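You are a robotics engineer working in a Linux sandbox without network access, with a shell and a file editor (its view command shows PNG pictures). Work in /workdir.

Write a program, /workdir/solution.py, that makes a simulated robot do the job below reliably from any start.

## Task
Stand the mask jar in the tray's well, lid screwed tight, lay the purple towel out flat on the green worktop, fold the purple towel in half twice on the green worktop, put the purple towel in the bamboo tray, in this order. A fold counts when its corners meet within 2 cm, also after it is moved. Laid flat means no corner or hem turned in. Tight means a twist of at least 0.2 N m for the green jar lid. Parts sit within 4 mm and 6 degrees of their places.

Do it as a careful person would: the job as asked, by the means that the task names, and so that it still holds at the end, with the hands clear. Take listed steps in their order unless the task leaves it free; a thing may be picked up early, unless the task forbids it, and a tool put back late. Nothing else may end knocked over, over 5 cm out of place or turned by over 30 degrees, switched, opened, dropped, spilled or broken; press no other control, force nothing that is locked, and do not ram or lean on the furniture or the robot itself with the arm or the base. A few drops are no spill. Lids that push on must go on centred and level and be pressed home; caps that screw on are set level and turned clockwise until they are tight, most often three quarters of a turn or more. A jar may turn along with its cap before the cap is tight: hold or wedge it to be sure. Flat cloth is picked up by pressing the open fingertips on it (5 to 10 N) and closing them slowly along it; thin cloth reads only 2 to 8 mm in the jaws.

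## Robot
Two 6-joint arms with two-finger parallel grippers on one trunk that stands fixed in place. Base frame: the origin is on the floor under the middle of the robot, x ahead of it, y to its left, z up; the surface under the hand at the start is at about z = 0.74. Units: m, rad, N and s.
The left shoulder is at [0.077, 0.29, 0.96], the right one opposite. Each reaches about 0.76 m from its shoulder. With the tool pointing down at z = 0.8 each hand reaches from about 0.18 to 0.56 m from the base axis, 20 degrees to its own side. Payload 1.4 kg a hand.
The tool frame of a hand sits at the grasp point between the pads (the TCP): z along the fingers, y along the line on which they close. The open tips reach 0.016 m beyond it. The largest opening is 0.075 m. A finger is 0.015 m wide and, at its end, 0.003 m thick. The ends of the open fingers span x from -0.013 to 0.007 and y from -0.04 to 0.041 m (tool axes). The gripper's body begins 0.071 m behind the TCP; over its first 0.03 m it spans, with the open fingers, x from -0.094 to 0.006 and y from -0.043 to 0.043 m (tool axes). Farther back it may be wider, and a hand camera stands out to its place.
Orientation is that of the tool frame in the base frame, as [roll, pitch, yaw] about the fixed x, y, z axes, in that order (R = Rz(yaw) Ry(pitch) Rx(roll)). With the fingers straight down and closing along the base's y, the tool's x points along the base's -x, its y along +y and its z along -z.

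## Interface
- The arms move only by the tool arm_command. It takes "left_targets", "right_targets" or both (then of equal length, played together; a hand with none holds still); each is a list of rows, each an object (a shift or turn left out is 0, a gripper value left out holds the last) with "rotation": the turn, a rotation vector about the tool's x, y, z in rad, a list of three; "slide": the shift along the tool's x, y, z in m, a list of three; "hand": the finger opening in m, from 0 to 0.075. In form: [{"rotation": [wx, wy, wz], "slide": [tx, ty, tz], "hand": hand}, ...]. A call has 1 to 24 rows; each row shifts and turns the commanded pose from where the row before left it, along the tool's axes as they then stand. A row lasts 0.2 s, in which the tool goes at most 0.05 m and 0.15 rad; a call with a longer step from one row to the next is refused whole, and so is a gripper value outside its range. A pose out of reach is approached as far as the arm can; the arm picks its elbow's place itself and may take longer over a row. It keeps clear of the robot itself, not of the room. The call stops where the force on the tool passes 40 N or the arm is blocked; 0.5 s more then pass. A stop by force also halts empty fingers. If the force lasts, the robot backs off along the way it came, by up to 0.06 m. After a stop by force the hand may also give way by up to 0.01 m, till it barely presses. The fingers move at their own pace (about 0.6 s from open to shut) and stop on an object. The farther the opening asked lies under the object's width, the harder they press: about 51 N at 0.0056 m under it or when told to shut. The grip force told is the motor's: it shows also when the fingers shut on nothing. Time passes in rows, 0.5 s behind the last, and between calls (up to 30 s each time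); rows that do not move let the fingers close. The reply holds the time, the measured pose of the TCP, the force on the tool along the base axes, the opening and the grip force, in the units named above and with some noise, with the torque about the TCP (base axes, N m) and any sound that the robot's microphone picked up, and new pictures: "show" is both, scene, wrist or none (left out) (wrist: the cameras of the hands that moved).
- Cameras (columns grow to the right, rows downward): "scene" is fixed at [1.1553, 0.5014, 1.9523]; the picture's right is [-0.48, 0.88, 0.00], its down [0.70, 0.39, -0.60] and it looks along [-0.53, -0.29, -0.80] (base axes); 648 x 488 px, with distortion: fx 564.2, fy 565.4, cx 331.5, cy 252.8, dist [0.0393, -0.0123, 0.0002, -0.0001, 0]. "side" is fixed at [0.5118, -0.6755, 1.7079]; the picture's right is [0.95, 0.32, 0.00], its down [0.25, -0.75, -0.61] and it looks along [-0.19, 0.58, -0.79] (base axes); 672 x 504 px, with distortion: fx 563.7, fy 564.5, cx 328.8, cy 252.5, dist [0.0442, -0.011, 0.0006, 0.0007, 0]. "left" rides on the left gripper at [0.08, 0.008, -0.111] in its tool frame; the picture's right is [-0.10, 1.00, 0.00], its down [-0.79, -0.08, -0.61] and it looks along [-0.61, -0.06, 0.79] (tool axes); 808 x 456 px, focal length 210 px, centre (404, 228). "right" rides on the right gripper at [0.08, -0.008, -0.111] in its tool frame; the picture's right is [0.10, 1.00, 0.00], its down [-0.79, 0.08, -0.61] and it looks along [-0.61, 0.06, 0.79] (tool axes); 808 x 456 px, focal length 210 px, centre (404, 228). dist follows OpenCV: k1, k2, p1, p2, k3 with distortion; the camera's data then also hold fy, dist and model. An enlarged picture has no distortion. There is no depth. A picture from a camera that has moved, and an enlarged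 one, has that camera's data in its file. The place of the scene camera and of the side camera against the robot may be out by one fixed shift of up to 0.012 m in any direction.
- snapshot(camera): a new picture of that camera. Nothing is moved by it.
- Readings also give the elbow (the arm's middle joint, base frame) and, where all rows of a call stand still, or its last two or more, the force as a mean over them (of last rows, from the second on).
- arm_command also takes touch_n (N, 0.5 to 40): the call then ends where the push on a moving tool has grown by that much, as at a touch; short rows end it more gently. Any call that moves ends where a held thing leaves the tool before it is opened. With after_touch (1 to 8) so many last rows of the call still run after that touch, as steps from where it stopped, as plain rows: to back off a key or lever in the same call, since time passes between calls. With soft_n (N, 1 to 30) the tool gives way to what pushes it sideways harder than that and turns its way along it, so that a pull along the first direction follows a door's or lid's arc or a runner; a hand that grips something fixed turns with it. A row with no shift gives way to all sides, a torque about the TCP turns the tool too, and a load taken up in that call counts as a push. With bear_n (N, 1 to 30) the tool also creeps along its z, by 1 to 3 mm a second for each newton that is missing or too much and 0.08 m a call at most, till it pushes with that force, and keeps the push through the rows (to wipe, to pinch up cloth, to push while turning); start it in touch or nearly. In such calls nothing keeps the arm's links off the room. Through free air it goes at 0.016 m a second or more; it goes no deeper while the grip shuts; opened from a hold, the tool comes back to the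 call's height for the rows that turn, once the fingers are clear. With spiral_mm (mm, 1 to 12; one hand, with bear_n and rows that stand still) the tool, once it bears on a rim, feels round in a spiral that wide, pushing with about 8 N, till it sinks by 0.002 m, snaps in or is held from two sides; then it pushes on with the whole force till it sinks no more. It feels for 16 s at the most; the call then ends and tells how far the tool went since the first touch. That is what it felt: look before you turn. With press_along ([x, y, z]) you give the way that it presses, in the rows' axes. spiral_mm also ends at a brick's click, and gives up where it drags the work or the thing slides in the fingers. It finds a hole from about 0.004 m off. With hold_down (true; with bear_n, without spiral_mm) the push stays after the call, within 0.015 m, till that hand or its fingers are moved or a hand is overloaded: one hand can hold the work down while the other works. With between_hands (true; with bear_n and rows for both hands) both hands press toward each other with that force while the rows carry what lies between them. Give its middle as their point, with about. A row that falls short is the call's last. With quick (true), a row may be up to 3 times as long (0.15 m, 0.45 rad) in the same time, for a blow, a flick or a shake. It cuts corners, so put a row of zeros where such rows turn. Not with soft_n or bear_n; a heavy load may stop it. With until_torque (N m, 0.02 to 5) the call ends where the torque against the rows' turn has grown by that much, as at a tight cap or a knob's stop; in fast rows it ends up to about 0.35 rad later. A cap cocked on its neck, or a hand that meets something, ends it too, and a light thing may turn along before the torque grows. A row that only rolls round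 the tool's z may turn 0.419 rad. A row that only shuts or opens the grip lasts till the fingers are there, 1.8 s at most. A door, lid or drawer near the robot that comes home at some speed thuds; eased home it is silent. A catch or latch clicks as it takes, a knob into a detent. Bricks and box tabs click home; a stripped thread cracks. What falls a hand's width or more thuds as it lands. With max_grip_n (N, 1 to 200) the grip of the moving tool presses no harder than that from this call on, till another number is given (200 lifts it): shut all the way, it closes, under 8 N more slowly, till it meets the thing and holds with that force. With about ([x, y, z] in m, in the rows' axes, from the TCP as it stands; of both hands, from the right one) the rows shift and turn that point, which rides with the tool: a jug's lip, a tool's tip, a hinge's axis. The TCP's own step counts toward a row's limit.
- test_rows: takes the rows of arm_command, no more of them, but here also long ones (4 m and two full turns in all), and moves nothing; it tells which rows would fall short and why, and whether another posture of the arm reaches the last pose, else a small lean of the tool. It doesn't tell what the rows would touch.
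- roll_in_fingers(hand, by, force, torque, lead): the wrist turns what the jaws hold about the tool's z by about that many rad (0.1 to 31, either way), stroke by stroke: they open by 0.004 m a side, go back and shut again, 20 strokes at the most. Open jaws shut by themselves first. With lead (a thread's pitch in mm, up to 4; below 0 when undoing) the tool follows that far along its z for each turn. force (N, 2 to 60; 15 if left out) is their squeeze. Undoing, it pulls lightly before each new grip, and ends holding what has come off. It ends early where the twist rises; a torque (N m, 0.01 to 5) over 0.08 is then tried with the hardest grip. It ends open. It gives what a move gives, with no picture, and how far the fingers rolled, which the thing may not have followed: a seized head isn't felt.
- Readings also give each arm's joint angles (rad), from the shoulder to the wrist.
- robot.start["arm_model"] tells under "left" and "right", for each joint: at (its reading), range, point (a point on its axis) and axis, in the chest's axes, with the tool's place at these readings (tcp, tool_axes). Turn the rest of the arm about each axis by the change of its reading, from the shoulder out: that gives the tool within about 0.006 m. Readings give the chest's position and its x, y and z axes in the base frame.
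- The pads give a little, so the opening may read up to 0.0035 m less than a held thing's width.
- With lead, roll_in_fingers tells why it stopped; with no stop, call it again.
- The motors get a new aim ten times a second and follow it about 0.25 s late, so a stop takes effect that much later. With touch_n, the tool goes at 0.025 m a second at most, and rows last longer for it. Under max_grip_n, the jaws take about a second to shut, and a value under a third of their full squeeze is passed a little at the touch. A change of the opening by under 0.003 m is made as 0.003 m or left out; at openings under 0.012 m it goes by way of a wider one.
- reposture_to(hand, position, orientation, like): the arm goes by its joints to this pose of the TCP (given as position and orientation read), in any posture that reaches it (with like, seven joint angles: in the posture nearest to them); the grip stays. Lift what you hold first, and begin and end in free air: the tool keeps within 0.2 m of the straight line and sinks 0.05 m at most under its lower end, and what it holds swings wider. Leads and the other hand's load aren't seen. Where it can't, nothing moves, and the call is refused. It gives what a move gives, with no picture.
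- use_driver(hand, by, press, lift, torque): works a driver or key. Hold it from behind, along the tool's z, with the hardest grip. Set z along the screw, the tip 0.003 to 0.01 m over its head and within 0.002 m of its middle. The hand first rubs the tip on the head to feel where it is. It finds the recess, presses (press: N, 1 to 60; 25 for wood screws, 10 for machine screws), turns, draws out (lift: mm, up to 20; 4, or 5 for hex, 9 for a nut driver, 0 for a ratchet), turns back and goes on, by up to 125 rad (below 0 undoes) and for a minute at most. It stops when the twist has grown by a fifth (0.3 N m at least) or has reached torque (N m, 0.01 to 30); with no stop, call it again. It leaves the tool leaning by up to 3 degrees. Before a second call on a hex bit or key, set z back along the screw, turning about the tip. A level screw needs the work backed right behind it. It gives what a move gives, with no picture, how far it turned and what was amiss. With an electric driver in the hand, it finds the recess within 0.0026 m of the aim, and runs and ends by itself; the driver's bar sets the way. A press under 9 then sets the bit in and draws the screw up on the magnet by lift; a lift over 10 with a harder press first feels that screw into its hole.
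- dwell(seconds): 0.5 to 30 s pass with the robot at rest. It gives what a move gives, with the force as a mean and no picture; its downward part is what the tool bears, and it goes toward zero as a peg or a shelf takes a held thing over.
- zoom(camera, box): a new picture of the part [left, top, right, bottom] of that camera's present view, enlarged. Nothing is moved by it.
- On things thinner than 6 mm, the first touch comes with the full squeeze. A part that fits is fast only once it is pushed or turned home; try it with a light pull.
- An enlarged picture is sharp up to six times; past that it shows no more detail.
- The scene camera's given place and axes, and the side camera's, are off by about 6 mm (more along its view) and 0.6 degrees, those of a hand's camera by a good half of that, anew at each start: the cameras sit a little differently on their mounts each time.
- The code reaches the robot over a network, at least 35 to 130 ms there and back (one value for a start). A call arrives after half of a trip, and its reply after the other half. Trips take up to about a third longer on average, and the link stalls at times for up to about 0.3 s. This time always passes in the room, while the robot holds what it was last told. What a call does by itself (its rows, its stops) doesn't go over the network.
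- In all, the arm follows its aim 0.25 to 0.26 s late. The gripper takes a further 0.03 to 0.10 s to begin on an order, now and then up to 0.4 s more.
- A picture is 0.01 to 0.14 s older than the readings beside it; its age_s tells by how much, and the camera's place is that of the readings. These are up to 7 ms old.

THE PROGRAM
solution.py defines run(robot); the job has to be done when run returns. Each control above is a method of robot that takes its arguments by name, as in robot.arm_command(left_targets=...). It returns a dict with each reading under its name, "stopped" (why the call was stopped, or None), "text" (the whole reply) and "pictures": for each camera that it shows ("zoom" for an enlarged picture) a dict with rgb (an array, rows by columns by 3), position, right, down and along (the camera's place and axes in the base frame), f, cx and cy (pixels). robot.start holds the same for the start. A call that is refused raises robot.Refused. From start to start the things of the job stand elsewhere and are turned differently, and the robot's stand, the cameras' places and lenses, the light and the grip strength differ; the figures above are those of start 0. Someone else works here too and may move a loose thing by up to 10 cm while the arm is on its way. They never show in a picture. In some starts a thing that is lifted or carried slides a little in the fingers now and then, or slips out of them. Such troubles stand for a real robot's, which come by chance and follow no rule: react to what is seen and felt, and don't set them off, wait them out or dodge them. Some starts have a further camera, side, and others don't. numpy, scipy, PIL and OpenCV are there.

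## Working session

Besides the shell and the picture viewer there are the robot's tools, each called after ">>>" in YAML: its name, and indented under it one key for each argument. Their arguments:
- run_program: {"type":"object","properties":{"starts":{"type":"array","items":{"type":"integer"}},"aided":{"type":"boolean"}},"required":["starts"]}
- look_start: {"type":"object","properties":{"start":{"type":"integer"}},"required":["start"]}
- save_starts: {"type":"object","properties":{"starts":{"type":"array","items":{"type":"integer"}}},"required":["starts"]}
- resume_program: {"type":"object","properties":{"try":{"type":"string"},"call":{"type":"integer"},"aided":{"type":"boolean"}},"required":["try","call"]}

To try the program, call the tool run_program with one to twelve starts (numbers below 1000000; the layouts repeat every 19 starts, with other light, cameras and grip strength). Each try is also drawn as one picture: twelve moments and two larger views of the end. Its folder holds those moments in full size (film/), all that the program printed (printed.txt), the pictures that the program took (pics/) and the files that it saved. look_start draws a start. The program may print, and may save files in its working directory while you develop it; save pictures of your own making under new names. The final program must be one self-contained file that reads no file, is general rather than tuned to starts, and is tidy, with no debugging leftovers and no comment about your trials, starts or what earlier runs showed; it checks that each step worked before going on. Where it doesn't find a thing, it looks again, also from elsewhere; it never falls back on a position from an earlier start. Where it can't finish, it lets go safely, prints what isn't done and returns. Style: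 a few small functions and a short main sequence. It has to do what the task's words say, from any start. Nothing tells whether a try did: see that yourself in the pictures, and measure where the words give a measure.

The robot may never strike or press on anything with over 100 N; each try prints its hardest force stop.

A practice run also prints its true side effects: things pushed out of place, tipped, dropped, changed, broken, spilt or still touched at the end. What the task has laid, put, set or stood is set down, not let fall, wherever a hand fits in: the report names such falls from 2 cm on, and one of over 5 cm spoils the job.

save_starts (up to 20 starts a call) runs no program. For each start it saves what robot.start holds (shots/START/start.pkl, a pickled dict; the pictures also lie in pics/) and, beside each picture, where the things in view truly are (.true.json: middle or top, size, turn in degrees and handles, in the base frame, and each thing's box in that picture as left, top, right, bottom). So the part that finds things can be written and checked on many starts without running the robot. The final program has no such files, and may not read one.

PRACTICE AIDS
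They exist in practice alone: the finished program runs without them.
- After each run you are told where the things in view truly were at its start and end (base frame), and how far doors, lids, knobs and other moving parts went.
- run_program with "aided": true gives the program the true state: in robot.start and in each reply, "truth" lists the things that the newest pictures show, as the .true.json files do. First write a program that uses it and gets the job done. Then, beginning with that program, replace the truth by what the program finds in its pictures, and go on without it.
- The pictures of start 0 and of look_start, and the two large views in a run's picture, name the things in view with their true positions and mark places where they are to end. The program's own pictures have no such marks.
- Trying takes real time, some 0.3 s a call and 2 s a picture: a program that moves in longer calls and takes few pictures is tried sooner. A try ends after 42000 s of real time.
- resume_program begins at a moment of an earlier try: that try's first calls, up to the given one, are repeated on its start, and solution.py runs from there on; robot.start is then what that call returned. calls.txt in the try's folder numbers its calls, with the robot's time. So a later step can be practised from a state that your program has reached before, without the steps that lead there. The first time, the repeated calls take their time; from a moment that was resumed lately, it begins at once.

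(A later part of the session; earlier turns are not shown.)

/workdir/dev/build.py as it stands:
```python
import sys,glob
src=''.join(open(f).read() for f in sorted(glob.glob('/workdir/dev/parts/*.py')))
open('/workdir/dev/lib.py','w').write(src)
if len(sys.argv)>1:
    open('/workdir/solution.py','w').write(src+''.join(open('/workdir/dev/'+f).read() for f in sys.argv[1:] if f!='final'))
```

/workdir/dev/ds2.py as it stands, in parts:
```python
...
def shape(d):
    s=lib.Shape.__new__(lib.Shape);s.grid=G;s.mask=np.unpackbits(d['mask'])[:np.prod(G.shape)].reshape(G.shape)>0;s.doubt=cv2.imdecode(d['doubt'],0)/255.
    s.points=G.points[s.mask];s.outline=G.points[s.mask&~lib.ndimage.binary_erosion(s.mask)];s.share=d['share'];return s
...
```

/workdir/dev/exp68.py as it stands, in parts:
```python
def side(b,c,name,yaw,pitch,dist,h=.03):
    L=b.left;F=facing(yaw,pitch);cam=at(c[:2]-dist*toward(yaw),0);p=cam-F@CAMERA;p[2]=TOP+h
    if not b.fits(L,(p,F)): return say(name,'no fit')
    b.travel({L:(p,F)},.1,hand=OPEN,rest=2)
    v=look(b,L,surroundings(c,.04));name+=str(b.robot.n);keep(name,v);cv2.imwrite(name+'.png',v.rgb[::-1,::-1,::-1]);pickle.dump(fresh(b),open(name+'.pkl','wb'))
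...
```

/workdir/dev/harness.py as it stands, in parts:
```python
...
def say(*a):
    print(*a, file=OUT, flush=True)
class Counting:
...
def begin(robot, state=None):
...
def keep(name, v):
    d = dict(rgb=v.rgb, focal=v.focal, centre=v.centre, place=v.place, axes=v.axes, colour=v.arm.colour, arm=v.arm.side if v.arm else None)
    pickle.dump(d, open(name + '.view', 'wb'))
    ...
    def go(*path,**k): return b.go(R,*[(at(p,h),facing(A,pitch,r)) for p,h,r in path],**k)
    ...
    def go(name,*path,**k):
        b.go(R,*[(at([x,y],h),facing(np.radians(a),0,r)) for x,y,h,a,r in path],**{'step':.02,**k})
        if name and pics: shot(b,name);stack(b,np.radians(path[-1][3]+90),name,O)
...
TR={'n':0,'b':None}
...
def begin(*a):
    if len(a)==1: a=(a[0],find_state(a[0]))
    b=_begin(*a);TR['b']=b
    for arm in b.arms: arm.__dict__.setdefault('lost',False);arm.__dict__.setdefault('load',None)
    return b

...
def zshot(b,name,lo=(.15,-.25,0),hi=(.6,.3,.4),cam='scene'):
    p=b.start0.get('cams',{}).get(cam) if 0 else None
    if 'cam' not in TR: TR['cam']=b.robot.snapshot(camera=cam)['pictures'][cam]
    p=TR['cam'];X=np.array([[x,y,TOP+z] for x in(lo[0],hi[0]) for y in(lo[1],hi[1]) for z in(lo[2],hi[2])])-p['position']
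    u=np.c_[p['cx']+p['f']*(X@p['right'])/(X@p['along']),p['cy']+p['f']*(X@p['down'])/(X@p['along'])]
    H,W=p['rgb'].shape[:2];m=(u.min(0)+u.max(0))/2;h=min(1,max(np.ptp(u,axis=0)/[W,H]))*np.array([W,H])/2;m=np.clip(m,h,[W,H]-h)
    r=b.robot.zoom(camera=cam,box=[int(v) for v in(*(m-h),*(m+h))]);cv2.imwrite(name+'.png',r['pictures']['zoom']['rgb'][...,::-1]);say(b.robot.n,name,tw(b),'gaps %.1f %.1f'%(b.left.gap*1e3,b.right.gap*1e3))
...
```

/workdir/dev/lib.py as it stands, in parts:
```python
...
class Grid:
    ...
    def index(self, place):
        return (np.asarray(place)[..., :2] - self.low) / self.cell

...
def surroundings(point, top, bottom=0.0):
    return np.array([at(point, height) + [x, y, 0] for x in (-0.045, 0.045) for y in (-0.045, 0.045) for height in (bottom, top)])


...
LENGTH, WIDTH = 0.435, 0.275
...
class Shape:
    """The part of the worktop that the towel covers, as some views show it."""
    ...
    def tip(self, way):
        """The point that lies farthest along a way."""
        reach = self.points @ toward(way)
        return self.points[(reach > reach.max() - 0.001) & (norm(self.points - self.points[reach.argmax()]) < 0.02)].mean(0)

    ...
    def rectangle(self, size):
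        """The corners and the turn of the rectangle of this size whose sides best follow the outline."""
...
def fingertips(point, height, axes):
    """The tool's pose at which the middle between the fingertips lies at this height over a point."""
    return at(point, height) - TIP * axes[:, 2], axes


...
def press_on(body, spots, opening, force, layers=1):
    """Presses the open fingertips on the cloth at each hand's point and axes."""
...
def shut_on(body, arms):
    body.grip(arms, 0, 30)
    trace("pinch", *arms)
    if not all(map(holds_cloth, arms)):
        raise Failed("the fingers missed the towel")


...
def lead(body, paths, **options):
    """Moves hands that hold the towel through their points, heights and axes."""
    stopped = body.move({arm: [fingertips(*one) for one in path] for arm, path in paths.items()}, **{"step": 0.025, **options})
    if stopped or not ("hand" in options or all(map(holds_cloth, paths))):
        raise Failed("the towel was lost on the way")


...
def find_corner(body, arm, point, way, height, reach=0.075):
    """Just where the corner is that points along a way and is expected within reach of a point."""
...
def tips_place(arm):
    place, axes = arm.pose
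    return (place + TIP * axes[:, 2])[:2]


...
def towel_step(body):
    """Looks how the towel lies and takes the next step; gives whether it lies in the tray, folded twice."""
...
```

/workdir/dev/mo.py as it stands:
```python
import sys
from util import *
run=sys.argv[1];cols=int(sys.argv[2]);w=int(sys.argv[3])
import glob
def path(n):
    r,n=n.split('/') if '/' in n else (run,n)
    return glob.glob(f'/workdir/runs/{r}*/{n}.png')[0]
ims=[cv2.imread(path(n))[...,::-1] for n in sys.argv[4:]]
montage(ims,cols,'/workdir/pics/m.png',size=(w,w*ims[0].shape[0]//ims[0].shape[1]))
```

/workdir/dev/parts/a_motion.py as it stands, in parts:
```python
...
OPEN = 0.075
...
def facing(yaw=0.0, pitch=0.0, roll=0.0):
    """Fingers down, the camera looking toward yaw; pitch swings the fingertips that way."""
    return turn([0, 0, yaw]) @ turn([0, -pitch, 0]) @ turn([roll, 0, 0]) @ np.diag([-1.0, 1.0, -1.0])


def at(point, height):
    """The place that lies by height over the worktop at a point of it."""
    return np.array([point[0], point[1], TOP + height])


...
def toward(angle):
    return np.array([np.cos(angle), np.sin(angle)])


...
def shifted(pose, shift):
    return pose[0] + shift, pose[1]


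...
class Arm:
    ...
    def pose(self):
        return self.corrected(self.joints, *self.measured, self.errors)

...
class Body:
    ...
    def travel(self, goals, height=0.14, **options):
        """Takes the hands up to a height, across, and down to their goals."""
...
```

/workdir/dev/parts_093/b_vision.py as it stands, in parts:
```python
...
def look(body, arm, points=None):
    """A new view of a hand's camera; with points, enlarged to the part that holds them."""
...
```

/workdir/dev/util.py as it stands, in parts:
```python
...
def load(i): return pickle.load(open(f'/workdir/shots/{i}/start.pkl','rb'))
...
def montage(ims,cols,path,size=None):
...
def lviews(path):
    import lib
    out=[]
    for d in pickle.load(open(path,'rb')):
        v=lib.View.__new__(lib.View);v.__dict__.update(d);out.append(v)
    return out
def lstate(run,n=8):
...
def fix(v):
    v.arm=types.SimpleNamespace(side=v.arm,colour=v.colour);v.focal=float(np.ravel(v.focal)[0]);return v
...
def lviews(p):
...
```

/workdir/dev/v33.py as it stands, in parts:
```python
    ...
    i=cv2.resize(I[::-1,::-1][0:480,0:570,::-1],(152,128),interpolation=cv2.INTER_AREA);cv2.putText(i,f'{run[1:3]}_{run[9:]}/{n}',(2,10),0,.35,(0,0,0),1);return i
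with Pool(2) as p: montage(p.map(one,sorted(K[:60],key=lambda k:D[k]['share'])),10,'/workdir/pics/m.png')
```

```bash
cd /workdir/dev; cat > ft1.py <<'E'
import sys,re,glob,numpy as np
def C(l): return np.array(re.findall(r'\[(-?\d+) (-?\d+) (-?\d+)\]',l[l.index('[['):])[:4],float)
def V(l): return [np.array(x.split(),float) for x in re.findall(r'\[([-\d. ]+)\]',l)]
rows=[]
for f in sorted(sum((glob.glob(f'/workdir/runs/{p}_start*/dev.txt') for p in sys.argv[1:]),[])):
    st=None
    for l in open(f):
        w=l.split()
        if len(w)<2 or w[0]=='!': continue
        if w[1]=='shape' and '[[' in l:
            c=C(l)
            if st=='FOLD1':
                k=c[o];out='';r=[]
                for i,(t,b) in enumerate(((1,0),(2,3))):
                    x=[(k[t]-k[b])[0],k[t,0]-seen[4+i][0],seen[4+i][0]-k[b,0],seen[i][0]-c0[t,0],ins[i][0],P[i][0],P[i][1],ld[t,0]-seen[4+i][0],ld[t,2],k[t,2],ld[b,2]]
                    out+=' |%4d=%4d%4d near%3d ins%3d F%3d gap%4.1f held%4d z%3d end z%3d bz%2d'%tuple(x);r+=x
                rows.append(r);print(f.split('/')[-2].replace('_start','/'),out,'x0 %d a%3d'%(c0[1:3,0].mean(),c0[1,0]-c0[2,0]))
            st=None
        elif w[1]=='FLAT':
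            d=c[:,:2]-c[:,:2].mean(0);o=[np.argmax(d@k) for k in([1,1],[-1,1],[-1,-1],[1,-1])];seen=[];c0=c[o];st='F'
        elif st and w[1]=='corner': seen.append(V(l)[0])
        elif st and w[1]=='inset': ins=V(l)
        elif st and w[1]=='pinch': P=np.array(re.findall(r'Fz (\S+) gap (\S+)',l),float)
        elif st and w[1]=='landed': ld=C(l)[o]
        elif w[1]=='FOLD1': st='FOLD1'
np.set_printoptions(linewidth=200,suppress=True,precision=1)
print(np.mean(rows,0));print(np.std(rows,0))
E
python3 ft1.py 090 093 097
```

```text
Traceback (most recent call last):
  File "/workdir/dev/ft1.py", line 13, in <module>
    k=c[o];out='';r=[]
        ^
NameError: name 'o' is not defined
```

```bash
cd /workdir/dev; python3 ft1.py 093 097
```

```text
093/88  |  -3=   4  -7 near  2 ins  6 F  4 gap 4.4 held -35 z 29 end z 15 bz 3 |  12=  13  -1 near  0 ins  7 F  4 gap 4.6 held -36 z 47 end z  8 bz 4 x0 283 a-19
093/90  |  -2=   7  -9 near -6 ins 11 F  1 gap 4.5 held -33 z 33 end z 15 bz 3 |   9=   8   1 near  2 ins  8 F  4 gap 4.5 held -37 z 44 end z 16 bz 3 x0 264 a 12
093/91  |  -2=  10 -12 near -2 ins  7 F  2 gap 4.3 held -29 z 56 end z  8 bz 3 |   2=   5  -3 near -2 ins  5 F  5 gap 4.1 held -28 z 43 end z  9 bz 3 x0 285 a-18
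093/91  |   3=   8  -5 near -2 ins  5 F  1 gap 4.4 held -30 z 30 end z 16 bz 3 |  -5=   0  -5 near -2 ins  7 F  2 gap 2.7 held -32 z 44 end z  9 bz 3 x0 265 a 19
093/92  |   2=   8  -6 near -3 ins  7 F  4 gap 4.4 held -30 z 30 end z 15 bz 4 |  15=  17  -2 near  0 ins  7 F  5 gap 4.4 held -33 z 41 end z  8 bz 9 x0 290 a -3
093/93  |  -6=  -3  -3 near  0 ins 11 F  1 gap 2.9 held -40 z 26 end z 17 bz 3 |  -5=  -3  -2 near -1 ins  4 F  5 gap 2.9 held -26 z 44 end z 10 bz 3 x0 264 a 16
093/94  |  -6=  -3  -3 near  0 ins 12 F  2 gap 4.2 held -38 z 32 end z 19 bz 3 |   3=   6  -3 near -2 ins  5 F  5 gap 3.5 held -29 z 43 end z  8 bz 3 x0 295 a-40
093/95  |   3=   8  -5 near -2 ins  4 F  4 gap 4.5 held -31 z 30 end z 14 bz 3 |   8=  10  -2 near -1 ins  9 F  4 gap 4.5 held -35 z 32 end z 16 bz 4 x0 296 a 30
093/96  |   5=   9  -4 near -1 ins  7 F  5 gap 4.3 held -32 z 31 end z 14 bz 5 |   9=  12  -3 near -1 ins  7 F  5 gap 4.3 held -45 z 32 end z 12 bz 3 x0 324 a 21
093/97  |  -1=   1  -2 near  1 ins  6 F  3 gap 4.3 held -35 z 30 end z 17 bz 3 |  11=  14  -3 near -1 ins  6 F  4 gap 4.3 held -34 z 30 end z 15 bz 6 x0 296 a -6
093/98  |   1=   4  -3 near  0 ins  6 F  4 gap 3.2 held -31 z 61 end z  9 bz 3 |  19=  21  -2 near  0 ins  7 F  4 gap 4.3 held -31 z 30 end z 13 bz 5 x0 263 a 24
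093/99  |  -4=   4  -8 near -2 ins  5 F  4 gap 3.6 held -29 z 61 end z  3 bz 4 |  11=  14  -3 near -1 ins  8 F  5 gap 4.3 held -30 z 30 end z 18 bz 3 x0 325 a 33
097/48  |  -1=   6  -7 near -1 ins  8 F  4 gap 4.3 held -32 z 34 end z 15 bz 3 |  10=  14  -4 near -2 ins  7 F  3 gap 9.2 held -29 z 30 end z 17 bz 4 x0 349 a  8
097/48  |   2=   8  -6 near -2 ins  8 F  7 gap 4.3 held -29 z 45 end z  7 bz10 |  16=  20  -4 near -2 ins  8 F  2 gap 4.3 held -30 z 31 end z 16 bz 3 x0 266 a-16
097/50  |  -2=   1  -3 near  2 ins  8 F  6 gap 4.1 held -35 z 37 end z 11 bz 3 |  13=  14  -1 near  0 ins  5 F  3 gap 4.4 held -33 z 29 end z 15 bz 3 x0 263 a-13
097/52  |  -2=   7  -9 near -1 ins  7 F  4 gap 4.6 held -35 z 39 end z 10 bz 3 |  16=  17  -1 near  0 ins  7 F  4 gap 4.4 held -33 z 32 end z 13 bz 8 x0 339 a-13
097/54  |   0=   4  -4 near  0 ins 11 F  4 gap 4.5 held -36 z 33 end z 18 bz 3 |  -2=   1  -3 near -1 ins  7 F  6 gap 3.4 held -34 z 48 end z  9 bz 3 x0 265 a -8
097/55  |  -1=   2  -3 near  0 ins  8 F  2 gap 4.1 held -33 z 49 end z 11 bz 3 |  10=  12  -2 near  0 ins  7 F  6 gap 4.3 held -33 z 36 end z 12 bz 5 x0 338 a  7
097/56  |  -2=   1  -3 near -1 ins  7 F  5 gap 4.3 held -34 z 31 end z 20 bz 7 |   4=   7  -3 near -1 ins  8 F  5 gap12.4 held -33 z 30 end z 15 bz 5 x0 340 a 11
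097/65  |  -3=   2  -5 near  1 ins  5 F  5 gap 4.2 held -34 z 30 end z 16 bz 3 | -10=  -8  -2 near  0 ins  7 F  4 gap 2.8 held -29 z 42 end z  9 bz 4 x0 353 a 22
097/76  |   0=   7  -7 near -1 ins  7 F  7 gap 4.3 held -33 z 36 end z 18 bz 3 |  12=  15  -3 near  0 ins  5 F  4 gap 4.3 held -32 z 33 end z 13 bz 3 x0 258 a-26
097/88  |   4=   6  -2 near  3 ins  7 F  3 gap 4.4 held -37 z 44 end z 13 bz 3 |   6=   6   0 near  2 ins  5 F  6 gap 3.8 held -33 z 41 end z 14 bz 3 x0 338 a -5
097/89  | -11= -10  -1 near  0 ins  8 F  5 gap 3.1 held -33 z 48 end z  9 bz11 |   6=   9  -3 near -1 ins  5 F  6 gap 2.9 held -28 z 52 end z  8 bz 3 x0 262 a -8
097/90  |  -7=   0  -7 near -3 ins  4 F  7 gap 4.2 held -29 z 34 end z 16 bz 6 |  -5=  -5   0 near  1 ins  4 F  4 gap 2.9 held -30 z 42 end z 11 bz13 x0 267 a  3
097/93  |   3=   6  -3 near -1 ins  9 F  4 gap 4.3 held -35 z 32 end z 15 bz 3 |   9=  11  -2 near -1 ins  7 F  5 gap 4.3 held -41 z 32 end z 12 bz 5 x0 335 a  7
[ -1.2   3.9  -5.1  -0.8   7.8   4.3   4.1 -33.1  37.6  13.6   4.    7.    9.2  -2.2  -0.6   7.    4.9   4.5 -32.6  37.5  12.2   4.4]
[ 3.7  4.5  2.6  1.8  2.1  1.7  0.4  2.9 10.   4.1  2.2  7.4  7.4  1.3  1.1  1.5  1.1  2.   4.1  6.9  3.1  2.4]
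```

```bash
cd /workdir/dev; cat > ft2.py <<'E'
import sys,re,glob,numpy as np
def C(l): return np.array(re.findall(r'\[(-?\d+) (-?\d+) (-?\d+)\]',l[l.index('[['):])[:4],float)
def V(l): return [np.array(x.replace(',',' ').split(),float) for x in re.findall(r'\[([-\d., ]+)\]',l)]
rows=[]
for f in sorted(sum((glob.glob(f'/workdir/runs/{p}_start*/dev.txt') for p in sys.argv[1:]),[])):
    st=None;o=None
    for l in open(f):
        w=l.split()
        if len(w)<2 or w[0]=='!': continue
        if w[1]=='shape' and '[[' in l:
            c=C(l)
            if st=='FOLD2':
                k=c[o];top=k[2:].mean(0);bot=k[:2].mean(0)
                x=[(top-bot)[1],top[1]-seen[2][1],seen[2][1]-bot[1],seen[0][1]-c0[2:,1].mean(),(c0[2]-c0[3])[1],*ins,*P[0],*(H[2:,1]-seen[2][1]),*H[2:,2],*(k[2:,1]-seen[2][1]),*k[2:,2],(top-bot)[0],by[0]-by[1],k[2:,0].max()-k[:2,0].max(),H[2:,0].max()-H[:2,0].max()]
                rows.append(x);print(f.split('/')[-2].replace('_start','/'),'al%4d=%4d%3d near%3d Ry%3d ins%4d%3d F%3d gap%5.1f held%4d%4d z%3d%3d end%4d%4d z%3d%3d | ac%4d err%3d max%3d held%3d'%tuple(x))
            if st=='FOLD1': c0=c[o];seen=[];st='F'
            else: st=None
            if float(w[2])>.97: d=c[:,:2]-c[:,:2].mean(0);o=[np.argmax(d@k) for k in([1,1],[-1,1],[-1,-1],[1,-1])]
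        elif st and w[1]=='corner': seen.append(V(l)[0])
        elif st and w[1]=='inset': ins=V(l)[0]
        elif st and w[1]=='pinch': P=np.array(re.findall(r'Fz (\S+) gap (\S+)',l),float)
        elif st and w[1]=='beyond': by=float(w[2]),float(w[4])
        elif st and w[1]=='held':
            a,al,ac,z=V(l);H=np.zeros((4,3));H[[2,3,0,1]]=np.c_[a[0]-ac,a[1]+al,z];H=H[o]
        elif w[1] in('FOLD1','FOLD2'): st=w[1]
np.set_printoptions(linewidth=200,suppress=True,precision=1)
print(np.mean(rows,0));print(np.std(rows,0))
E
python3 ft2.py 090 093 097
```

```text
090/70 al  -1=  -6  5 near  0 Ry  6 ins -54  2 F 10 gap 13.7 held -52 -55 z 60 51 end   1 -13 z 16 26 | ac  -5 err  2 max  0 held -8
090/71 al  -3=  -8  5 near -1 Ry  6 ins -58  0 F  7 gap  6.5 held -35 -73 z 62 29 end  -2 -15 z 13 28 | ac   6 err  4 max 11 held -3
090/72 al   4=   8 -4 near  6 Ry  4 ins -56 -3 F  9 gap  7.7 held -25 -43 z 68 33 end  16   1 z 11 33 | ac -13 err  9 max -9 held-22
090/75 al   0=   0  0 near -5 Ry 12 ins -56  5 F  9 gap  6.7 held -33 -72 z 68 47 end   3  -4 z 17 23 | ac  -1 err  6 max -4 held-17
090/81 al   1=  -2  3 near -2 Ry 11 ins -55  4 F  8 gap  6.2 held -26 -65 z 64 45 end   4  -8 z 18 29 | ac  -4 err  1 max -2 held -3
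093/88 al   5=  -1  6 near -2 Ry 12 ins -51  3 F  9 gap  6.6 held -40 -72 z 63 41 end   3  -6 z 17 24 | ac  -5 err  1 max -2 held -8
093/90 al  -9= -14  5 near -6 Ry 12 ins -52  3 F  8 gap  6.7 held -38 -73 z 55 51 end -10 -19 z 11 25 | ac  12 err  3 max 15 held  3
093/91 al  -6=  -9  3 near -3 Ry 13 ins -54  3 F 10 gap  7.7 held -43 -52 z 45 43 end  -7 -12 z 19 24 | ac   2 err  1 max  2 held -5
093/91 al   5=   7 -1 near  0 Ry  6 ins -54  3 F  7 gap 10.0 held -54 -70 z 64 53 end  14   0 z 14 24 | ac   2 err 10 max  5 held-20
093/92 al   5=   0  5 near -1 Ry  9 ins -54  6 F  8 gap 13.4 held -66 -75 z 66 50 end   5  -4 z 17 22 | ac  -2 err  4 max  3 held-20
093/93 al  -3=  -7  4 near -1 Ry 11 ins -56  7 F 10 gap 13.7 held -47 -80 z 73 53 end  -5 -10 z 18 25 | ac  -3 err-12 max -3 held-26
093/94 al   1=  -4  5 near -5 Ry 14 ins -53  9 F  9 gap 11.8 held -63 -56 z 59 44 end   2 -10 z 22 22 | ac   1 err 11 max  3 held-18
093/95 al   3=  -1  4 near  0 Ry  6 ins -52  4 F 10 gap 11.1 held -51 -62 z 58 49 end   5  -7 z 14 23 | ac   2 err  4 max  3 held -5
093/96 al   5=  -2  7 near -1 Ry  7 ins -53  6 F 10 gap  6.5 held -67 -74 z 52 50 end   7 -11 z 15 23 | ac  -2 err  3 max -1 held-12
093/97 al   5=   0  5 near  7 Ry  6 ins -53  7 F 10 gap 13.0 held -29 -56 z 73 46 end   6  -7 z 16 28 | ac  -8 err  5 max -4 held-13
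093/98 al  -1=  -3  2 near -3 Ry 13 ins -53  6 F  9 gap 14.0 held -52 -67 z 65 55 end   2  -9 z 14 22 | ac  -4 err  2 max  4 held -9
093/99 al -11= -15  3 near -5 Ry 14 ins -53  4 F 10 gap  5.8 held -30 -54 z 50 62 end -12 -18 z 12 27 | ac   1 err  1 max  4 held -5
097/48 al -94= -95  0 near -4 Ry 10 ins -53  4 F 10 gap 14.0 held -57-190 z 57 26 end  -1-189 z 15 25 | ac -22 err  9 max-13 held-20
097/48 al  -4=  -8  4 near -6 Ry 16 ins -51  4 F  8 gap  6.2 held -20 -73 z 55 48 end   3 -19 z 13 44 | ac -11 err 31 max -4 held-13
097/50 al  -6= -14  8 near -4 Ry 17 ins -53  7 F  9 gap  6.5 held -16 -37 z 31 29 end -13 -16 z 16 21 | ac  -3 err  3 max  0 held -9
097/52 al -15= -17  1 near -3 Ry 11 ins -53  5 F  9 gap 12.2 held -25 -76 z 38 49 end -12 -22 z 16 27 | ac   4 err  0 max  7 held  5
097/54 al   8=   2  5 near -2 Ry  8 ins -51  5 F  9 gap 12.3 held -64 -73 z 66 48 end  10  -5 z 15 30 | ac   5 err  7 max  5 held-17
097/55 al -11= -15  4 near -4 Ry 12 ins -53  4 F  9 gap  5.7 held -43 -81 z 59 37 end  -9 -21 z 17 25 | ac   2 err  4 max  4 held -7
097/56 al   4=  -2  6 near -2 Ry  8 ins -53  5 F  9 gap 13.2 held -65 -68 z 60 54 end   3  -8 z 13 20 | ac  -1 err  5 max  0 held-16
097/65 al   0=  -6  6 near -1 Ry  8 ins -53  6 F  9 gap 13.8 held -54 -62 z 57 53 end   0 -13 z 16 26 | ac  -5 err  9 max -3 held-22
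097/76 al  -8= -16  8 near -5 Ry 16 ins -54  4 F  7 gap  5.4 held -30 -45 z 44 56 end -11 -21 z 16 25 | ac  -7 err  1 max -4 held -5
097/88 al  -3= -12  9 near  0 Ry  9 ins -53  6 F 10 gap  8.2 held -34 -83 z 68 38 end  -9 -16 z 16 26 | ac   2 err 15 max  3 held-14
097/89 al  -4=  -6  1 near -1 Ry 12 ins -53  3 F  8 gap  6.0 held -40 -71 z 64 48 end  -3  -9 z 25 27 | ac   5 err  3 max  2 held -7
097/90 al  -3= -10  7 near -3 Ry 13 ins -55  4 F  9 gap  6.7 held -33 -60 z 62 48 end  -2 -18 z 13 20 | ac   2 err-22 max  3 held-20
097/93 al  -4= -10  6 near -1 Ry  6 ins -49  9 F  8 gap 13.3 held -65 -81 z 62 44 end  -5 -15 z 17 27 | ac   1 err  1 max  2 held-12
[ -4.8  -9.    4.2  -2.1  10.3 -53.8   4.9   9.4   9.5 -43.2 -70.   58.9  46.   -0.6 -17.5  15.7  25.7  -1.6   4.4   0.9 -11.6]
[17.6 17.3  2.9  2.9  3.4  1.8  2.5  0.9  3.3 15.  25.1  9.5  8.4  7.5 32.4  2.9  4.5  6.6  8.4  5.4  7.6]
```

```bash
cd /workdir/dev; cat util.py | head -50; python3 - <<'E'
from util import *
import glob
fs=sorted(glob.glob('/workdir/runs/097_start*/ka*.png'))
ims=[]
for f in fs[:12]:
    i=cv2.imread(f)[...,::-1];i=cv2.resize(i,(404,228),interpolation=cv2.INTER_AREA);i=np.ascontiguousarray(i);cv2.putText(i,f.split('start')[1][:-4],(2,12),0,.45,(0,0,0),1);ims.append(i)
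montage(ims,4,'/workdir/pics/m.png')
E
```

```text
import json,pickle,numpy as np,cv2
def load(i): return pickle.load(open(f'/workdir/shots/{i}/start.pkl','rb'))
def truth(i):
    d={}
    for c in ['scene','side','left','right']:
        try: t=json.load(open(f'/workdir/shots/{i}/pics/000_{c}.true.json'))
        except FileNotFoundError: continue
        for k in t['things']: d.setdefault(k['name'],k)
    return d
def proj(p,X):
    X=np.atleast_2d(np.asarray(X,float))-np.asarray(p['position'])
    x=X@np.asarray(p['right']);y=X@np.asarray(p['down']);z=X@np.asarray(p['along'])
    x=x/z;y=y/z
    if 'dist' in p:
        k1,k2,p1,p2,k3=p['dist'];r=x*x+y*y;s=1+k1*r+k2*r*r+k3*r**3
        x,y=x*s+2*p1*x*y+p2*(r+2*x*x),y*s+p1*(r+2*y*y)+2*p2*x*y
    u=np.c_[p['cx']+p['f']*x,p['cy']+p.get('fy',p['f'])*y]
    u[z<0.01]=np.nan
    return u
def montage(ims,cols,path,size=None):
    if size: ims=[cv2.resize(i,size,interpolation=cv2.INTER_AREA) for i in ims]
    H=max(i.shape[0] for i in ims);W=max(i.shape[1] for i in ims)
    rows=(len(ims)+cols-1)//cols
    m=np.zeros((H*rows,W*cols,3),np.uint8)
    for j,i in enumerate(ims):
        if i.ndim==2: i=np.dstack([i]*3)
        m[(j//cols)*H:(j//cols)*H+i.shape[0],(j%cols)*W:(j%cols)*W+i.shape[1]]=i
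    cv2.imwrite(path,m[:,:,::-1])
def lview(path):
    import lib
    d=pickle.load(open(path,'rb'));v=lib.View.__new__(lib.View);v.__dict__.update(d);return v

def lviews(path):
    import lib
    out=[]
    for d in pickle.load(open(path,'rb')):
        v=lib.View.__new__(lib.View);v.__dict__.update(d);out.append(v)
    return out
def lstate(run,n=8):
    import lib
    st=pickle.load(open(f'/workdir/runs/{run}/state_{n}.pkl','rb'));b=lib.Body.__new__(lib.Body)
    b.left,b.right=b.arms=lib.Arm.__new__(lib.Arm),lib.Arm.__new__(lib.Arm)
    for a,d in zip(b.arms,st['arms']): a.__dict__.update(d)
    b.worktop=lib.Worktop(st['top']);b.truth=st['truth'];c,mid,yaw=st['extra']['gauge']
    def mine(p):
        p=np.array(p,float);o=p.copy();o[...,:2]=(p[...,:2]-c+mid)@lib.turn([0,0,yaw])[:2,:2].T;return o
    b.mine=mine;return b

import types
def fix(v):
```

View /workdir/pics/m.png

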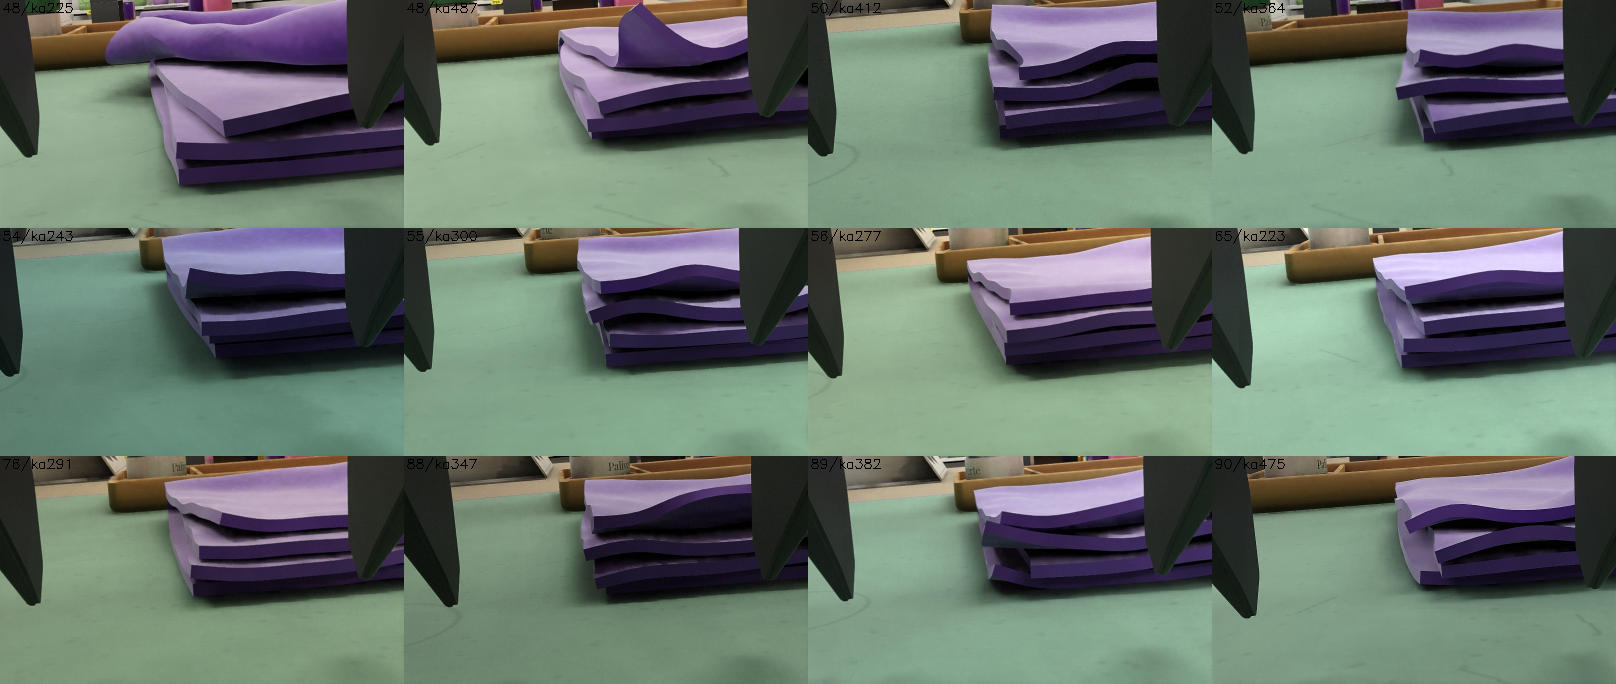

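```bash
cd /workdir/dev; cat > ft3.py <<'E'
import sys,re,glob,numpy as np,pickle
from util import *
import lib
from lib import *
def C(l): return np.array(re.findall(r'\[(-?\d+) (-?\d+) (-?\d+)\]',l[l.index('[['):])[:4],float)
def V(l): return [np.array(x.replace(',',' ').split(),float) for x in re.findall(r'\[([-\d., ]+)\]',l)]
def S(l):
    a,al,ac,z=V(l);H=np.zeros((4,3));H[[2,3,0,1]]=np.c_[a[0]-ac,a[1]+al,z];return H[o]
rows=[]
for f in sorted(sum((glob.glob(f'/workdir/runs/{p}_start*/dev.txt') for p in sys.argv[1:]),[])):
    st=None;o=None;run=f.split('/')[-2]
    for l in open(f):
        w=l.split()
        if len(w)<2 or w[0]=='!': continue
        if w[1]=='shape' and '[[' in l:
            c=C(l)
            if st=='FOLD2':
                s=pickle.load(open(f'/workdir/runs/{run}/state_{w[0]}.pkl','rb'));rim=s['tray']['middle'][1]*1e3+95
                b=lstate(run,int(w[0]));vs=[fix(v) for v in lviews(f'/workdir/runs/{run}/views_{w[0]}.pkl')];sh=Shape(b,vs,.015)
                k=c[o];P=sh.points*1e3;cr=[P[abs(P[:,0]-(k[0,0]-dx))<10,1].min() for dx in(20,60,100)]
                rows.append(dict(run=run,end=k,c0=c0,seen=seen,ins=ins,pinch=Pn,held=H,open=O,rim=rim,crease=np.array(cr),by=by,landed=ld))
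            if st=='FOLD1': c0=c[o];seen=[];st='F'
            else: st=None
            if float(w[2])>.97: d=c[:,:2]-c[:,:2].mean(0);o=[np.argmax(d@k) for k in([1,1],[-1,1],[-1,-1],[1,-1])]
        elif st and w[1]=='corner': seen.append(V(l)[0])
        elif st and w[1]=='inset': ins=V(l)[0]
        elif st and w[1]=='landed': ld=V(l)[0]
        elif st and w[1]=='pinch': Pn=np.array(re.findall(r'Fz (\S+) gap (\S+)',l),float)[0]
        elif st and w[1]=='beyond': by=float(w[2]),float(w[4])
        elif st and w[1]=='held': H=S(l)
        elif st and w[1]=='open': O=S(l)
        elif w[1] in('FOLD1','FOLD2'): st=w[1]
pickle.dump(rows,open('/tmp/f2.pkl','wb'))
E
sed -n 50,60p util.py; python3 ft3.py 090 093 097; cat > /tmp/a.py <<'E'
import pickle,numpy as np
np.set_printoptions(linewidth=200,suppress=True,precision=2)
R=[r for r in pickle.load(open('/tmp/f2.pkl','rb')) if abs(r['end'][3,1]-r['end'][0,1])<50 and r['end'][3,2]<40]
def reg(name,y,*xs):
    y=np.array([y(r) for r in R]);X=np.array([[x(r) for x in xs]+[1] for r in R]);c=np.linalg.lstsq(X,y,rcond=None)[0];print(name,'sd',y.std().round(1),'->',np.sqrt(((y-X@c)**2).sum()/(len(y)-X.shape[1])).round(1),c,X.std(0))
U=lambda r:r['end'][3,1]-r['end'][0,1]
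M=lambda r:r['end'][2:,1].mean()-r['end'][:2,1].mean()
reg('u-b ~ packet len',U,lambda r:r['end'][0,1]-r['crease'][0])
reg('u-b ~ packet len mid',U,lambda r:r['end'][0,1]-r['crease'][1])
reg('u-seen ~ b-rim',lambda r:r['end'][3,1]-r['seen'][2][1]+r['ins'][1],lambda r:r['held'][0,1]-r['rim'])
reg('M ~ b-rim,Ry,gap',M,lambda r:r['held'][0,1]-r['rim'],lambda r:(r['c0'][2]-r['c0'][3])[1],lambda r:r['pinch'][1],lambda r:r['ins'][1])
reg('M ~ open',M,lambda r:r['open'][2:,1].mean()-r['open'][:2,1].mean(),lambda r:r['open'][2:,2].mean())
reg('M ~ slide',M,lambda r:r['end'][0,1]-r['held'][0,1])
reg('M ~ landed',M,lambda r:r['landed'][1])
A=lambda r:r['end'][2:,0].mean()-r['end'][:2,0].mean()
reg('A ~ open',A,lambda r:r['open'][2:,0].mean()-r['open'][:2,0].mean())
reg('A ~ held',A,lambda r:r['held'][2:,0].mean()-r['held'][:2,0].mean())
reg('A ~ by',A,lambda r:r['by'][0],lambda r:r['by'][1],lambda r:(r['c0'][2]-r['c0'][3])[0])
reg('M ~ A',M,A,lambda r:r['by'][0],lambda r:r['end'][0,0]-r['held'][0,0])
print([(round(r['end'][0,0]-r['held'][0,0]),round(r['end'][0,1]-r['held'][0,1])) for r in R])
print([round(r['by'][0]) for r in R])
E
python3 /tmp/a.py
```

```text
def fix(v):
    v.arm=types.SimpleNamespace(side=v.arm,colour=v.colour);v.focal=float(np.ravel(v.focal)[0]);return v
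_lv,_lvs=lview,lviews
lview=lambda p:fix(_lv(p))
def lviews(p):
    import lib
    vs=[fix(v) for v in _lvs(p)]
    if p.endswith('/views.pkl'):
      for s in('left','right'):
        c=lib.worktop_colour([v for v in vs if v.arm.side==s])
        for v in vs:Traceback (most recent call last):
  File "/workdir/dev/ft3.py", line 18, in <module>
    s=pickle.load(open(f'/workdir/runs/{run}/state_{w[0]}.pkl','rb'));rim=s['tray']['middle'][1]*1e3+95
                                                                          ~^^^^^^^^
KeyError: 'tray'
Traceback (most recent call last):
  File "/tmp/a.py", line 3, in <module>
    R=[r for r in pickle.load(open('/tmp/f2.pkl','rb')) if abs(r['end'][3,1]-r['end'][0,1])<50 and r['end'][3,2]<40]
                              ~~~~^^^^^^^^^^^^^^^^^^^^
FileNotFoundError: [Errno 2] No such file or directory: '/tmp/f2.pkl'
```

```bash
cd /workdir/dev; sed -i "s/;rim=s\['tray'\]\['middle'\]\[1\]\*1e3+95//; s/vs=\[fix(v) for v in lviews(\(.*\)pkl')\]/rim=b.mine(s['truth']['bamboo tray']['centre'])[1]*1e3+95;vs=lviews(\1pkl')/" ft3.py; python3 ft3.py 090 093 097;python3 /tmp/a.py
```

```text
u-b ~ packet len sd 5.4 -> 3.4 [ -1.4  297.69] [3.05 0.  ]
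u-b ~ packet len mid sd 5.4 -> 4.2 [ -1.27 267.62] [2.81 0.  ]
u-seen ~ b-rim sd 6.2 -> 6.3 [  0.25 -72.95] [4.79 0.  ]
M ~ b-rim,Ry,gap sd 5.9 -> 5.3 [  0.26  -1.1    0.06   0.1  -61.06] [4.79 3.39 3.21 2.59 0.  ]
M ~ open sd 5.9 -> 2.5 [  0.49   0.69 -27.33] [ 5.83 10.17  0.  ]
M ~ slide sd 5.9 -> 5.9 [-1.57 -1.31] [1.05 0.  ]
M ~ landed sd 5.9 -> 5.0 [ 2.09 -5.58] [1.64 0.  ]
A ~ open sd 5.1 -> 2.2 [0.72 3.86] [6.44 0.  ]
A ~ held sd 5.1 -> 5.1 [0.25 4.31] [5.69 0.  ]
A ~ by sd 5.1 -> 5.2 [ 0.21  0.04 -0.24 -0.76] [ 7.94 10.1   7.3   0.  ]
M ~ A sd 5.9 -> 5.8 [-0.44  0.    1.17 -1.35] [5.07 7.94 1.02 0.  ]
[(-1, 2), (-1, 0), (-2, 2), (0, -1), (-1, 0), (0, -1), (-2, 2), (0, -1), (1, -1), (-2, 0), (0, -1), (1, -1), (-3, 2), (0, 0), (0, 0), (0, 1), (-1, 0), (-1, 0), (-1, 2), (0, 0), (-1, 1), (1, 0), (0, -1), (-1, 1), (1, 0), (1, -1), (0, 0), (-1, 1)]
[15, 10, -8, -8, 15, 16, 12, 1, 8, 18, -2, 4, 9, 14, -2, 20, 2, 12, 18, 12, 9, 11, -1, 17, 8, 8, -4, 14]
```

```bash
cd /workdir/dev; cat > exp70.py <<'E'
Q=dict(pics=1)
def pics(b,n):
    p=b.right.pose[0];zshot(b,'s'+n,(p[0]-.05,p[1]-.13,0),(p[0]+.05,p[1]+.05,.06))
    for a in b.arms:
        v=look(b,a,surroundings(p[:2]+[.02,-.02],.09));keep(a.side[0]+n,v);cv2.imwrite(a.side[0]+n+'.png',v.rgb[::-1,::-1,::-1])
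_t9=trace
def trace(tag,*a):
    b=TR['b'];_t9(tag,*a)
    if tag=='beyond': pics(b,'hang')
    if tag=='stack': pics(b,a[0])
def run(robot):
    b=begin(robot)
    try: towel_step(b)
    except Exception:
        import traceback;say(traceback.format_exc())
E
python3 build.py harness.py exp70.py; grep -n "def look\b" -A28 parts/b_vision.py; grep -n "def surroundings" -A5 parts/*.py
```

```text
344:def look(body, arm, points=None):
345-    """A new view of a hand's camera; with points, enlarged to the part that holds them."""
346-    if points is None:
347-        return View(body.robot.snapshot(camera=arm.side)["pictures"][arm.side], arm)
348-    whole = look(body, arm)
349-    pixels, size = whole.pixels(points), np.array(whole.rgb.shape[1::-1])
350-    half = np.clip((np.ptp(pixels, axis=0) / size).max(), 1 / 6, 1) * size / 2
351-    middle = np.clip((pixels.min(0) + pixels.max(0)) / 2, half, size - half)
352-    box = [int(round(edge)) for edge in (*(middle - half), *(middle + half))]
353-    return View(body.robot.zoom(camera=arm.side, box=box)["pictures"]["zoom"], arm)
parts/c_things.py:105:def surroundings(point, top, bottom=0.0):
parts/c_things.py-106-    return np.array([at(point, height) + [x, y, 0] for x in (-0.045, 0.045) for y in (-0.045, 0.045) for height in (bottom, top)])
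parts/c_things.py-107-
parts/c_things.py-108-
parts/c_things.py-109-def measure(view, thing, point, height=0.0, hidden=False, reach=0.017):
parts/c_things.py-110-    """Just where an upright thing is that is expected near a point."""
```

>>> resume_program:
  try: "097_start52"
  call: 336
  aided: true

```text
start 52: the program ran to its end; ended at 683 s after 47 calls; force stops 0; side effects: none; picture: runs/098_start52/film.png
truly, at the start (base frame, m): mask jar middle [0.506, 0.336, 0.764], turned 11.0 degrees; green jar lid middle [0.432, 0.227, 0.747], turned -24.0 degrees; purple towel middle [0.466, 0.062, 0.762], its own corners [[0.374, 0.005, 0.743], [0.54, -0.039, 0.743], [0.602, 0.11, 0.743], [0.375, 0.006, 0.769]], 27% lying open; green worktop top [0.535, -0.012, 0.74], turned -90.0 degrees; tray top [0.401, -0.348, 0.745], turned -90.0 degrees; compact lid middle [0.405, 0.57, 0.814], turned to -0.0 degrees (shut 0.0, open 115.0); blush compact middle [0.405, 0.57, 0.805], turned -90.0 degrees; tester wipe middle [0.504, 0.517, 0.804], its own corners [[0.473, 0.55, 0.803], [0.475, 0.49, 0.803], [0.535, 0.484, 0.803], [0.533, 0.544, 0.803]], 100% lying open; stray mascara middle [0.495, 0.63, 0.86], turned 0.0 degrees; tester brush middle [0.438, 0.687, 0.808], turned 86.0 degrees; bamboo tray middle [0.437, -0.348, 0.753], turned -90.0 degrees; tester brush middle [0.438, 0.727, 0.808], turned 86.0 degrees; glass cloth middle [0.638, 0.588, 0.803], its own corners [[0.559, 0.66, 0.804], [0.567, 0.512, 0.803], [0.714, 0.517, 0.803], [0.706, 0.665, 0.803]], 100% lying open
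truly, at the end (base frame, m): mask jar middle [0.571, -0.347, 0.769], turned -88.0 degrees; green jar lid middle [0.571, -0.347, 0.79], turned -4.0 degrees; purple towel middle [0.373, -0.083, 0.752], its own corners [[0.446, 0.013, 0.757], [0.435, 0.005, 0.766], [0.441, 0.02, 0.743], [0.438, 0.028, 0.747]], 27% lying open; green worktop top [0.535, -0.012, 0.74], turned -90.0 degrees; tray top [0.401, -0.348, 0.745], turned -90.0 degrees; tester wipe middle [0.504, 0.517, 0.804], its own corners [[0.473, 0.55, 0.803], [0.475, 0.49, 0.803], [0.535, 0.484, 0.803], [0.533, 0.544, 0.803]], 100% lying open; compact lid middle [0.405, 0.57, 0.814], turned to -0.0 degrees (shut 0.0, open 115.0); blush compact middle [0.405, 0.57, 0.805], turned -90.0 degrees; stray mascara middle [0.495, 0.63, 0.86], turned 0.0 degrees; glass cloth middle [0.638, 0.588, 0.803], its own corners [[0.559, 0.66, 0.804], [0.567, 0.512, 0.803], [0.714, 0.517, 0.803], [0.706, 0.665, 0.803]], 100% lying open; bamboo tray middle [0.437, -0.348, 0.753], turned -90.0 degrees; tester brush middle [0.438, 0.687, 0.808], turned 86.0 degrees; tester brush middle [0.438, 0.727, 0.808], turned 86.0 degrees
truly, parts that move: compact lid turns from 0 (shut) to 115 (open) degrees: -0 at the start, -0 to -0 on the way, -0 at the end
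```

```bash
cd /workdir/dev; grep -E "held|open |FOLD2|beyond|pinch" ../runs/098_start52/dev.txt | grep -v " s[hoF]" | cut -c1-150; python3 mo.py ../runs/098_start52 4 400 shang sheld sopen sFOLD2 lhang lheld lopen lFOLD2 rhang rheld ropen rFOLD2
```

```text
345 pinch r [408 -138 18] [0.16 0.15 -0.01] Fz 8.5 gap 11.5
354 beyond 16.3 true 15.8
364 held at [451, -8] along [20, 26, 1, -48] across [-8, -5, -12, 26] z [3, 9, 39, 47] spread 81
371 open at [454, 6] along [9, 16, -7, -18] across [-3, 0, -5, 8] z [3, 9, 39, 48] spread 35
378 FOLD2 at [456, 11] along [3, 12, -4, -11] across [-1, 2, -6, 5] z [3, 7, 17, 26] spread 23
```

View /workdir/pics/m.png

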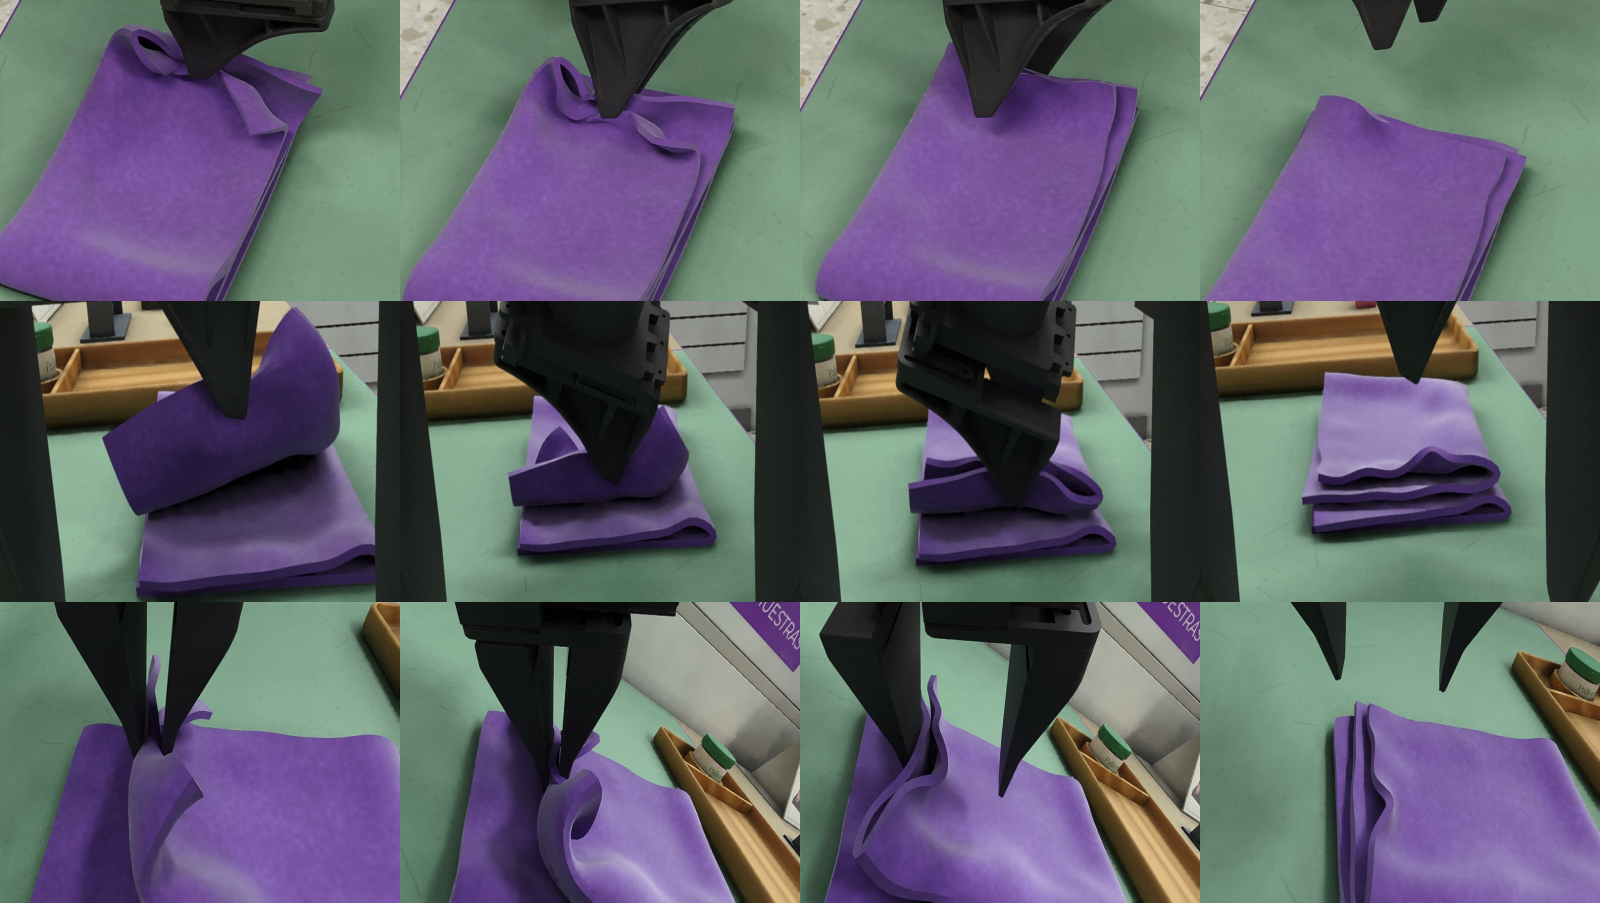

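```bash
cd /workdir/dev; cat > exp71.py <<'E'
Q=dict(pics=1)
def pics(b,n):
    p=b.right.pose[0];zshot(b,'s'+n,(p[0]-.05,p[1]-.13,0),(p[0]+.05,p[1]+.05,.06))
    for a in b.arms:
        v=look(b,a,surroundings(p[:2]+[.02,-.02],.11));keep(a.side[0]+n,v);cv2.imwrite(a.side[0]+n+'.png',v.rgb[::-1,::-1,::-1])
    trace('tips',tips_place(b.right),b.right)
def second_fold(body, shape):
    arm, angle = body.right, shape.rectangle((WIDTH / 2, LENGTH))[1]
    ahead, left = toward(angle), toward(angle + np.pi / 2)
    corner, inset = shape.tip(angle - 1.1), 0.005 * left - 0.055 * ahead
    axes = facing(angle, 0.15, 0.1)
    body.travel({arm: fingertips(corner + inset, 0.07, axes)}, 0.1, hand=OPEN, rest=2)
    corner = find_corner(body, arm, corner, angle - 1.25, 0.007)
    press_on(body, {arm: (corner + inset, axes)}, OPEN, 11, layers=2)
    inset = (tips_place(arm) - corner) @ np.c_[ahead, left]
    shut_on(body, [arm])
    x, rim = tips_place(arm)[0], body.tray.middle[1] + 0.095
    axes = facing(0, 0.15)
    lead(body, {arm: [(tips_place(arm), 0.025, axes), ([x, rim], 0.115, axes), ([x, rim - 0.05], 0.175, axes),
                      ([x, rim + 0.1], 0.14, axes)]}, rest=2)
    corner = find_corner(body, arm, np.array([x + 0.045, rim + 0.255]), 0.785, 0.013)
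    goal = corner + [inset[0]-.01, -inset[1] - 0.05]
    body.travel({body.left: (at(corner + [-0.05, 0.2], 0.04), facing(-np.pi / 2, 0.6))}, 0.1, hand=OPEN, rest=0)
    low=facing(0,.15,-.7)
    lead(body, {arm: [(goal - [0, 0.05], 0.094, axes), (goal - [0, 0.012], 0.055, axes),(goal - [0, 0.008], 0.036, low),(goal,.026,low)]}, step=0.02, rest=2)
    body.go(arm, shifted(arm.aimed, -0.018 * low[:, 1]), step=0.006, hand=(0.012, 0.05), rest=2)
    body.go(arm, shifted(arm.aimed, 0.018 * low[:, 1]), step=0.006, hand=(0.05, 0.014), rest=0)
    shut_on(body,[arm]);pics(body,'a')
    lead(body,{arm:[(goal-[0,.03],.06,low),(goal-[0,.05],.085,axes)]},rest=2);pics(body,'b')
    flat=facing(0,.15,-1.05)
    lead(body,{arm:[(goal-[0,.02],.06,low),(goal+[0,.015],.03,flat)]},rest=2);pics(body,'c')
    body.go(arm, shifted(arm.aimed, -0.012 * flat[:, 1]), step=0.006, hand=(0.012, 0.036), rest=2)
    body.go(body.left, shifted(body.left.aimed, [0, 0.06, 0.02]), rest=0)
    body.go(arm, shifted(arm.aimed, [0, 0.04, 0.005]), shifted(arm.aimed, [0, 0.05, 0.06]), step=0.015)
    pics(body,'d');trace("stack", "FOLD2")
def run(robot):
    b=begin(robot)
    try: towel_step(b)
    except Exception:
        import traceback;say(traceback.format_exc())
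E
python3 build.py harness.py exp71.py
```

```text
(no output)
```

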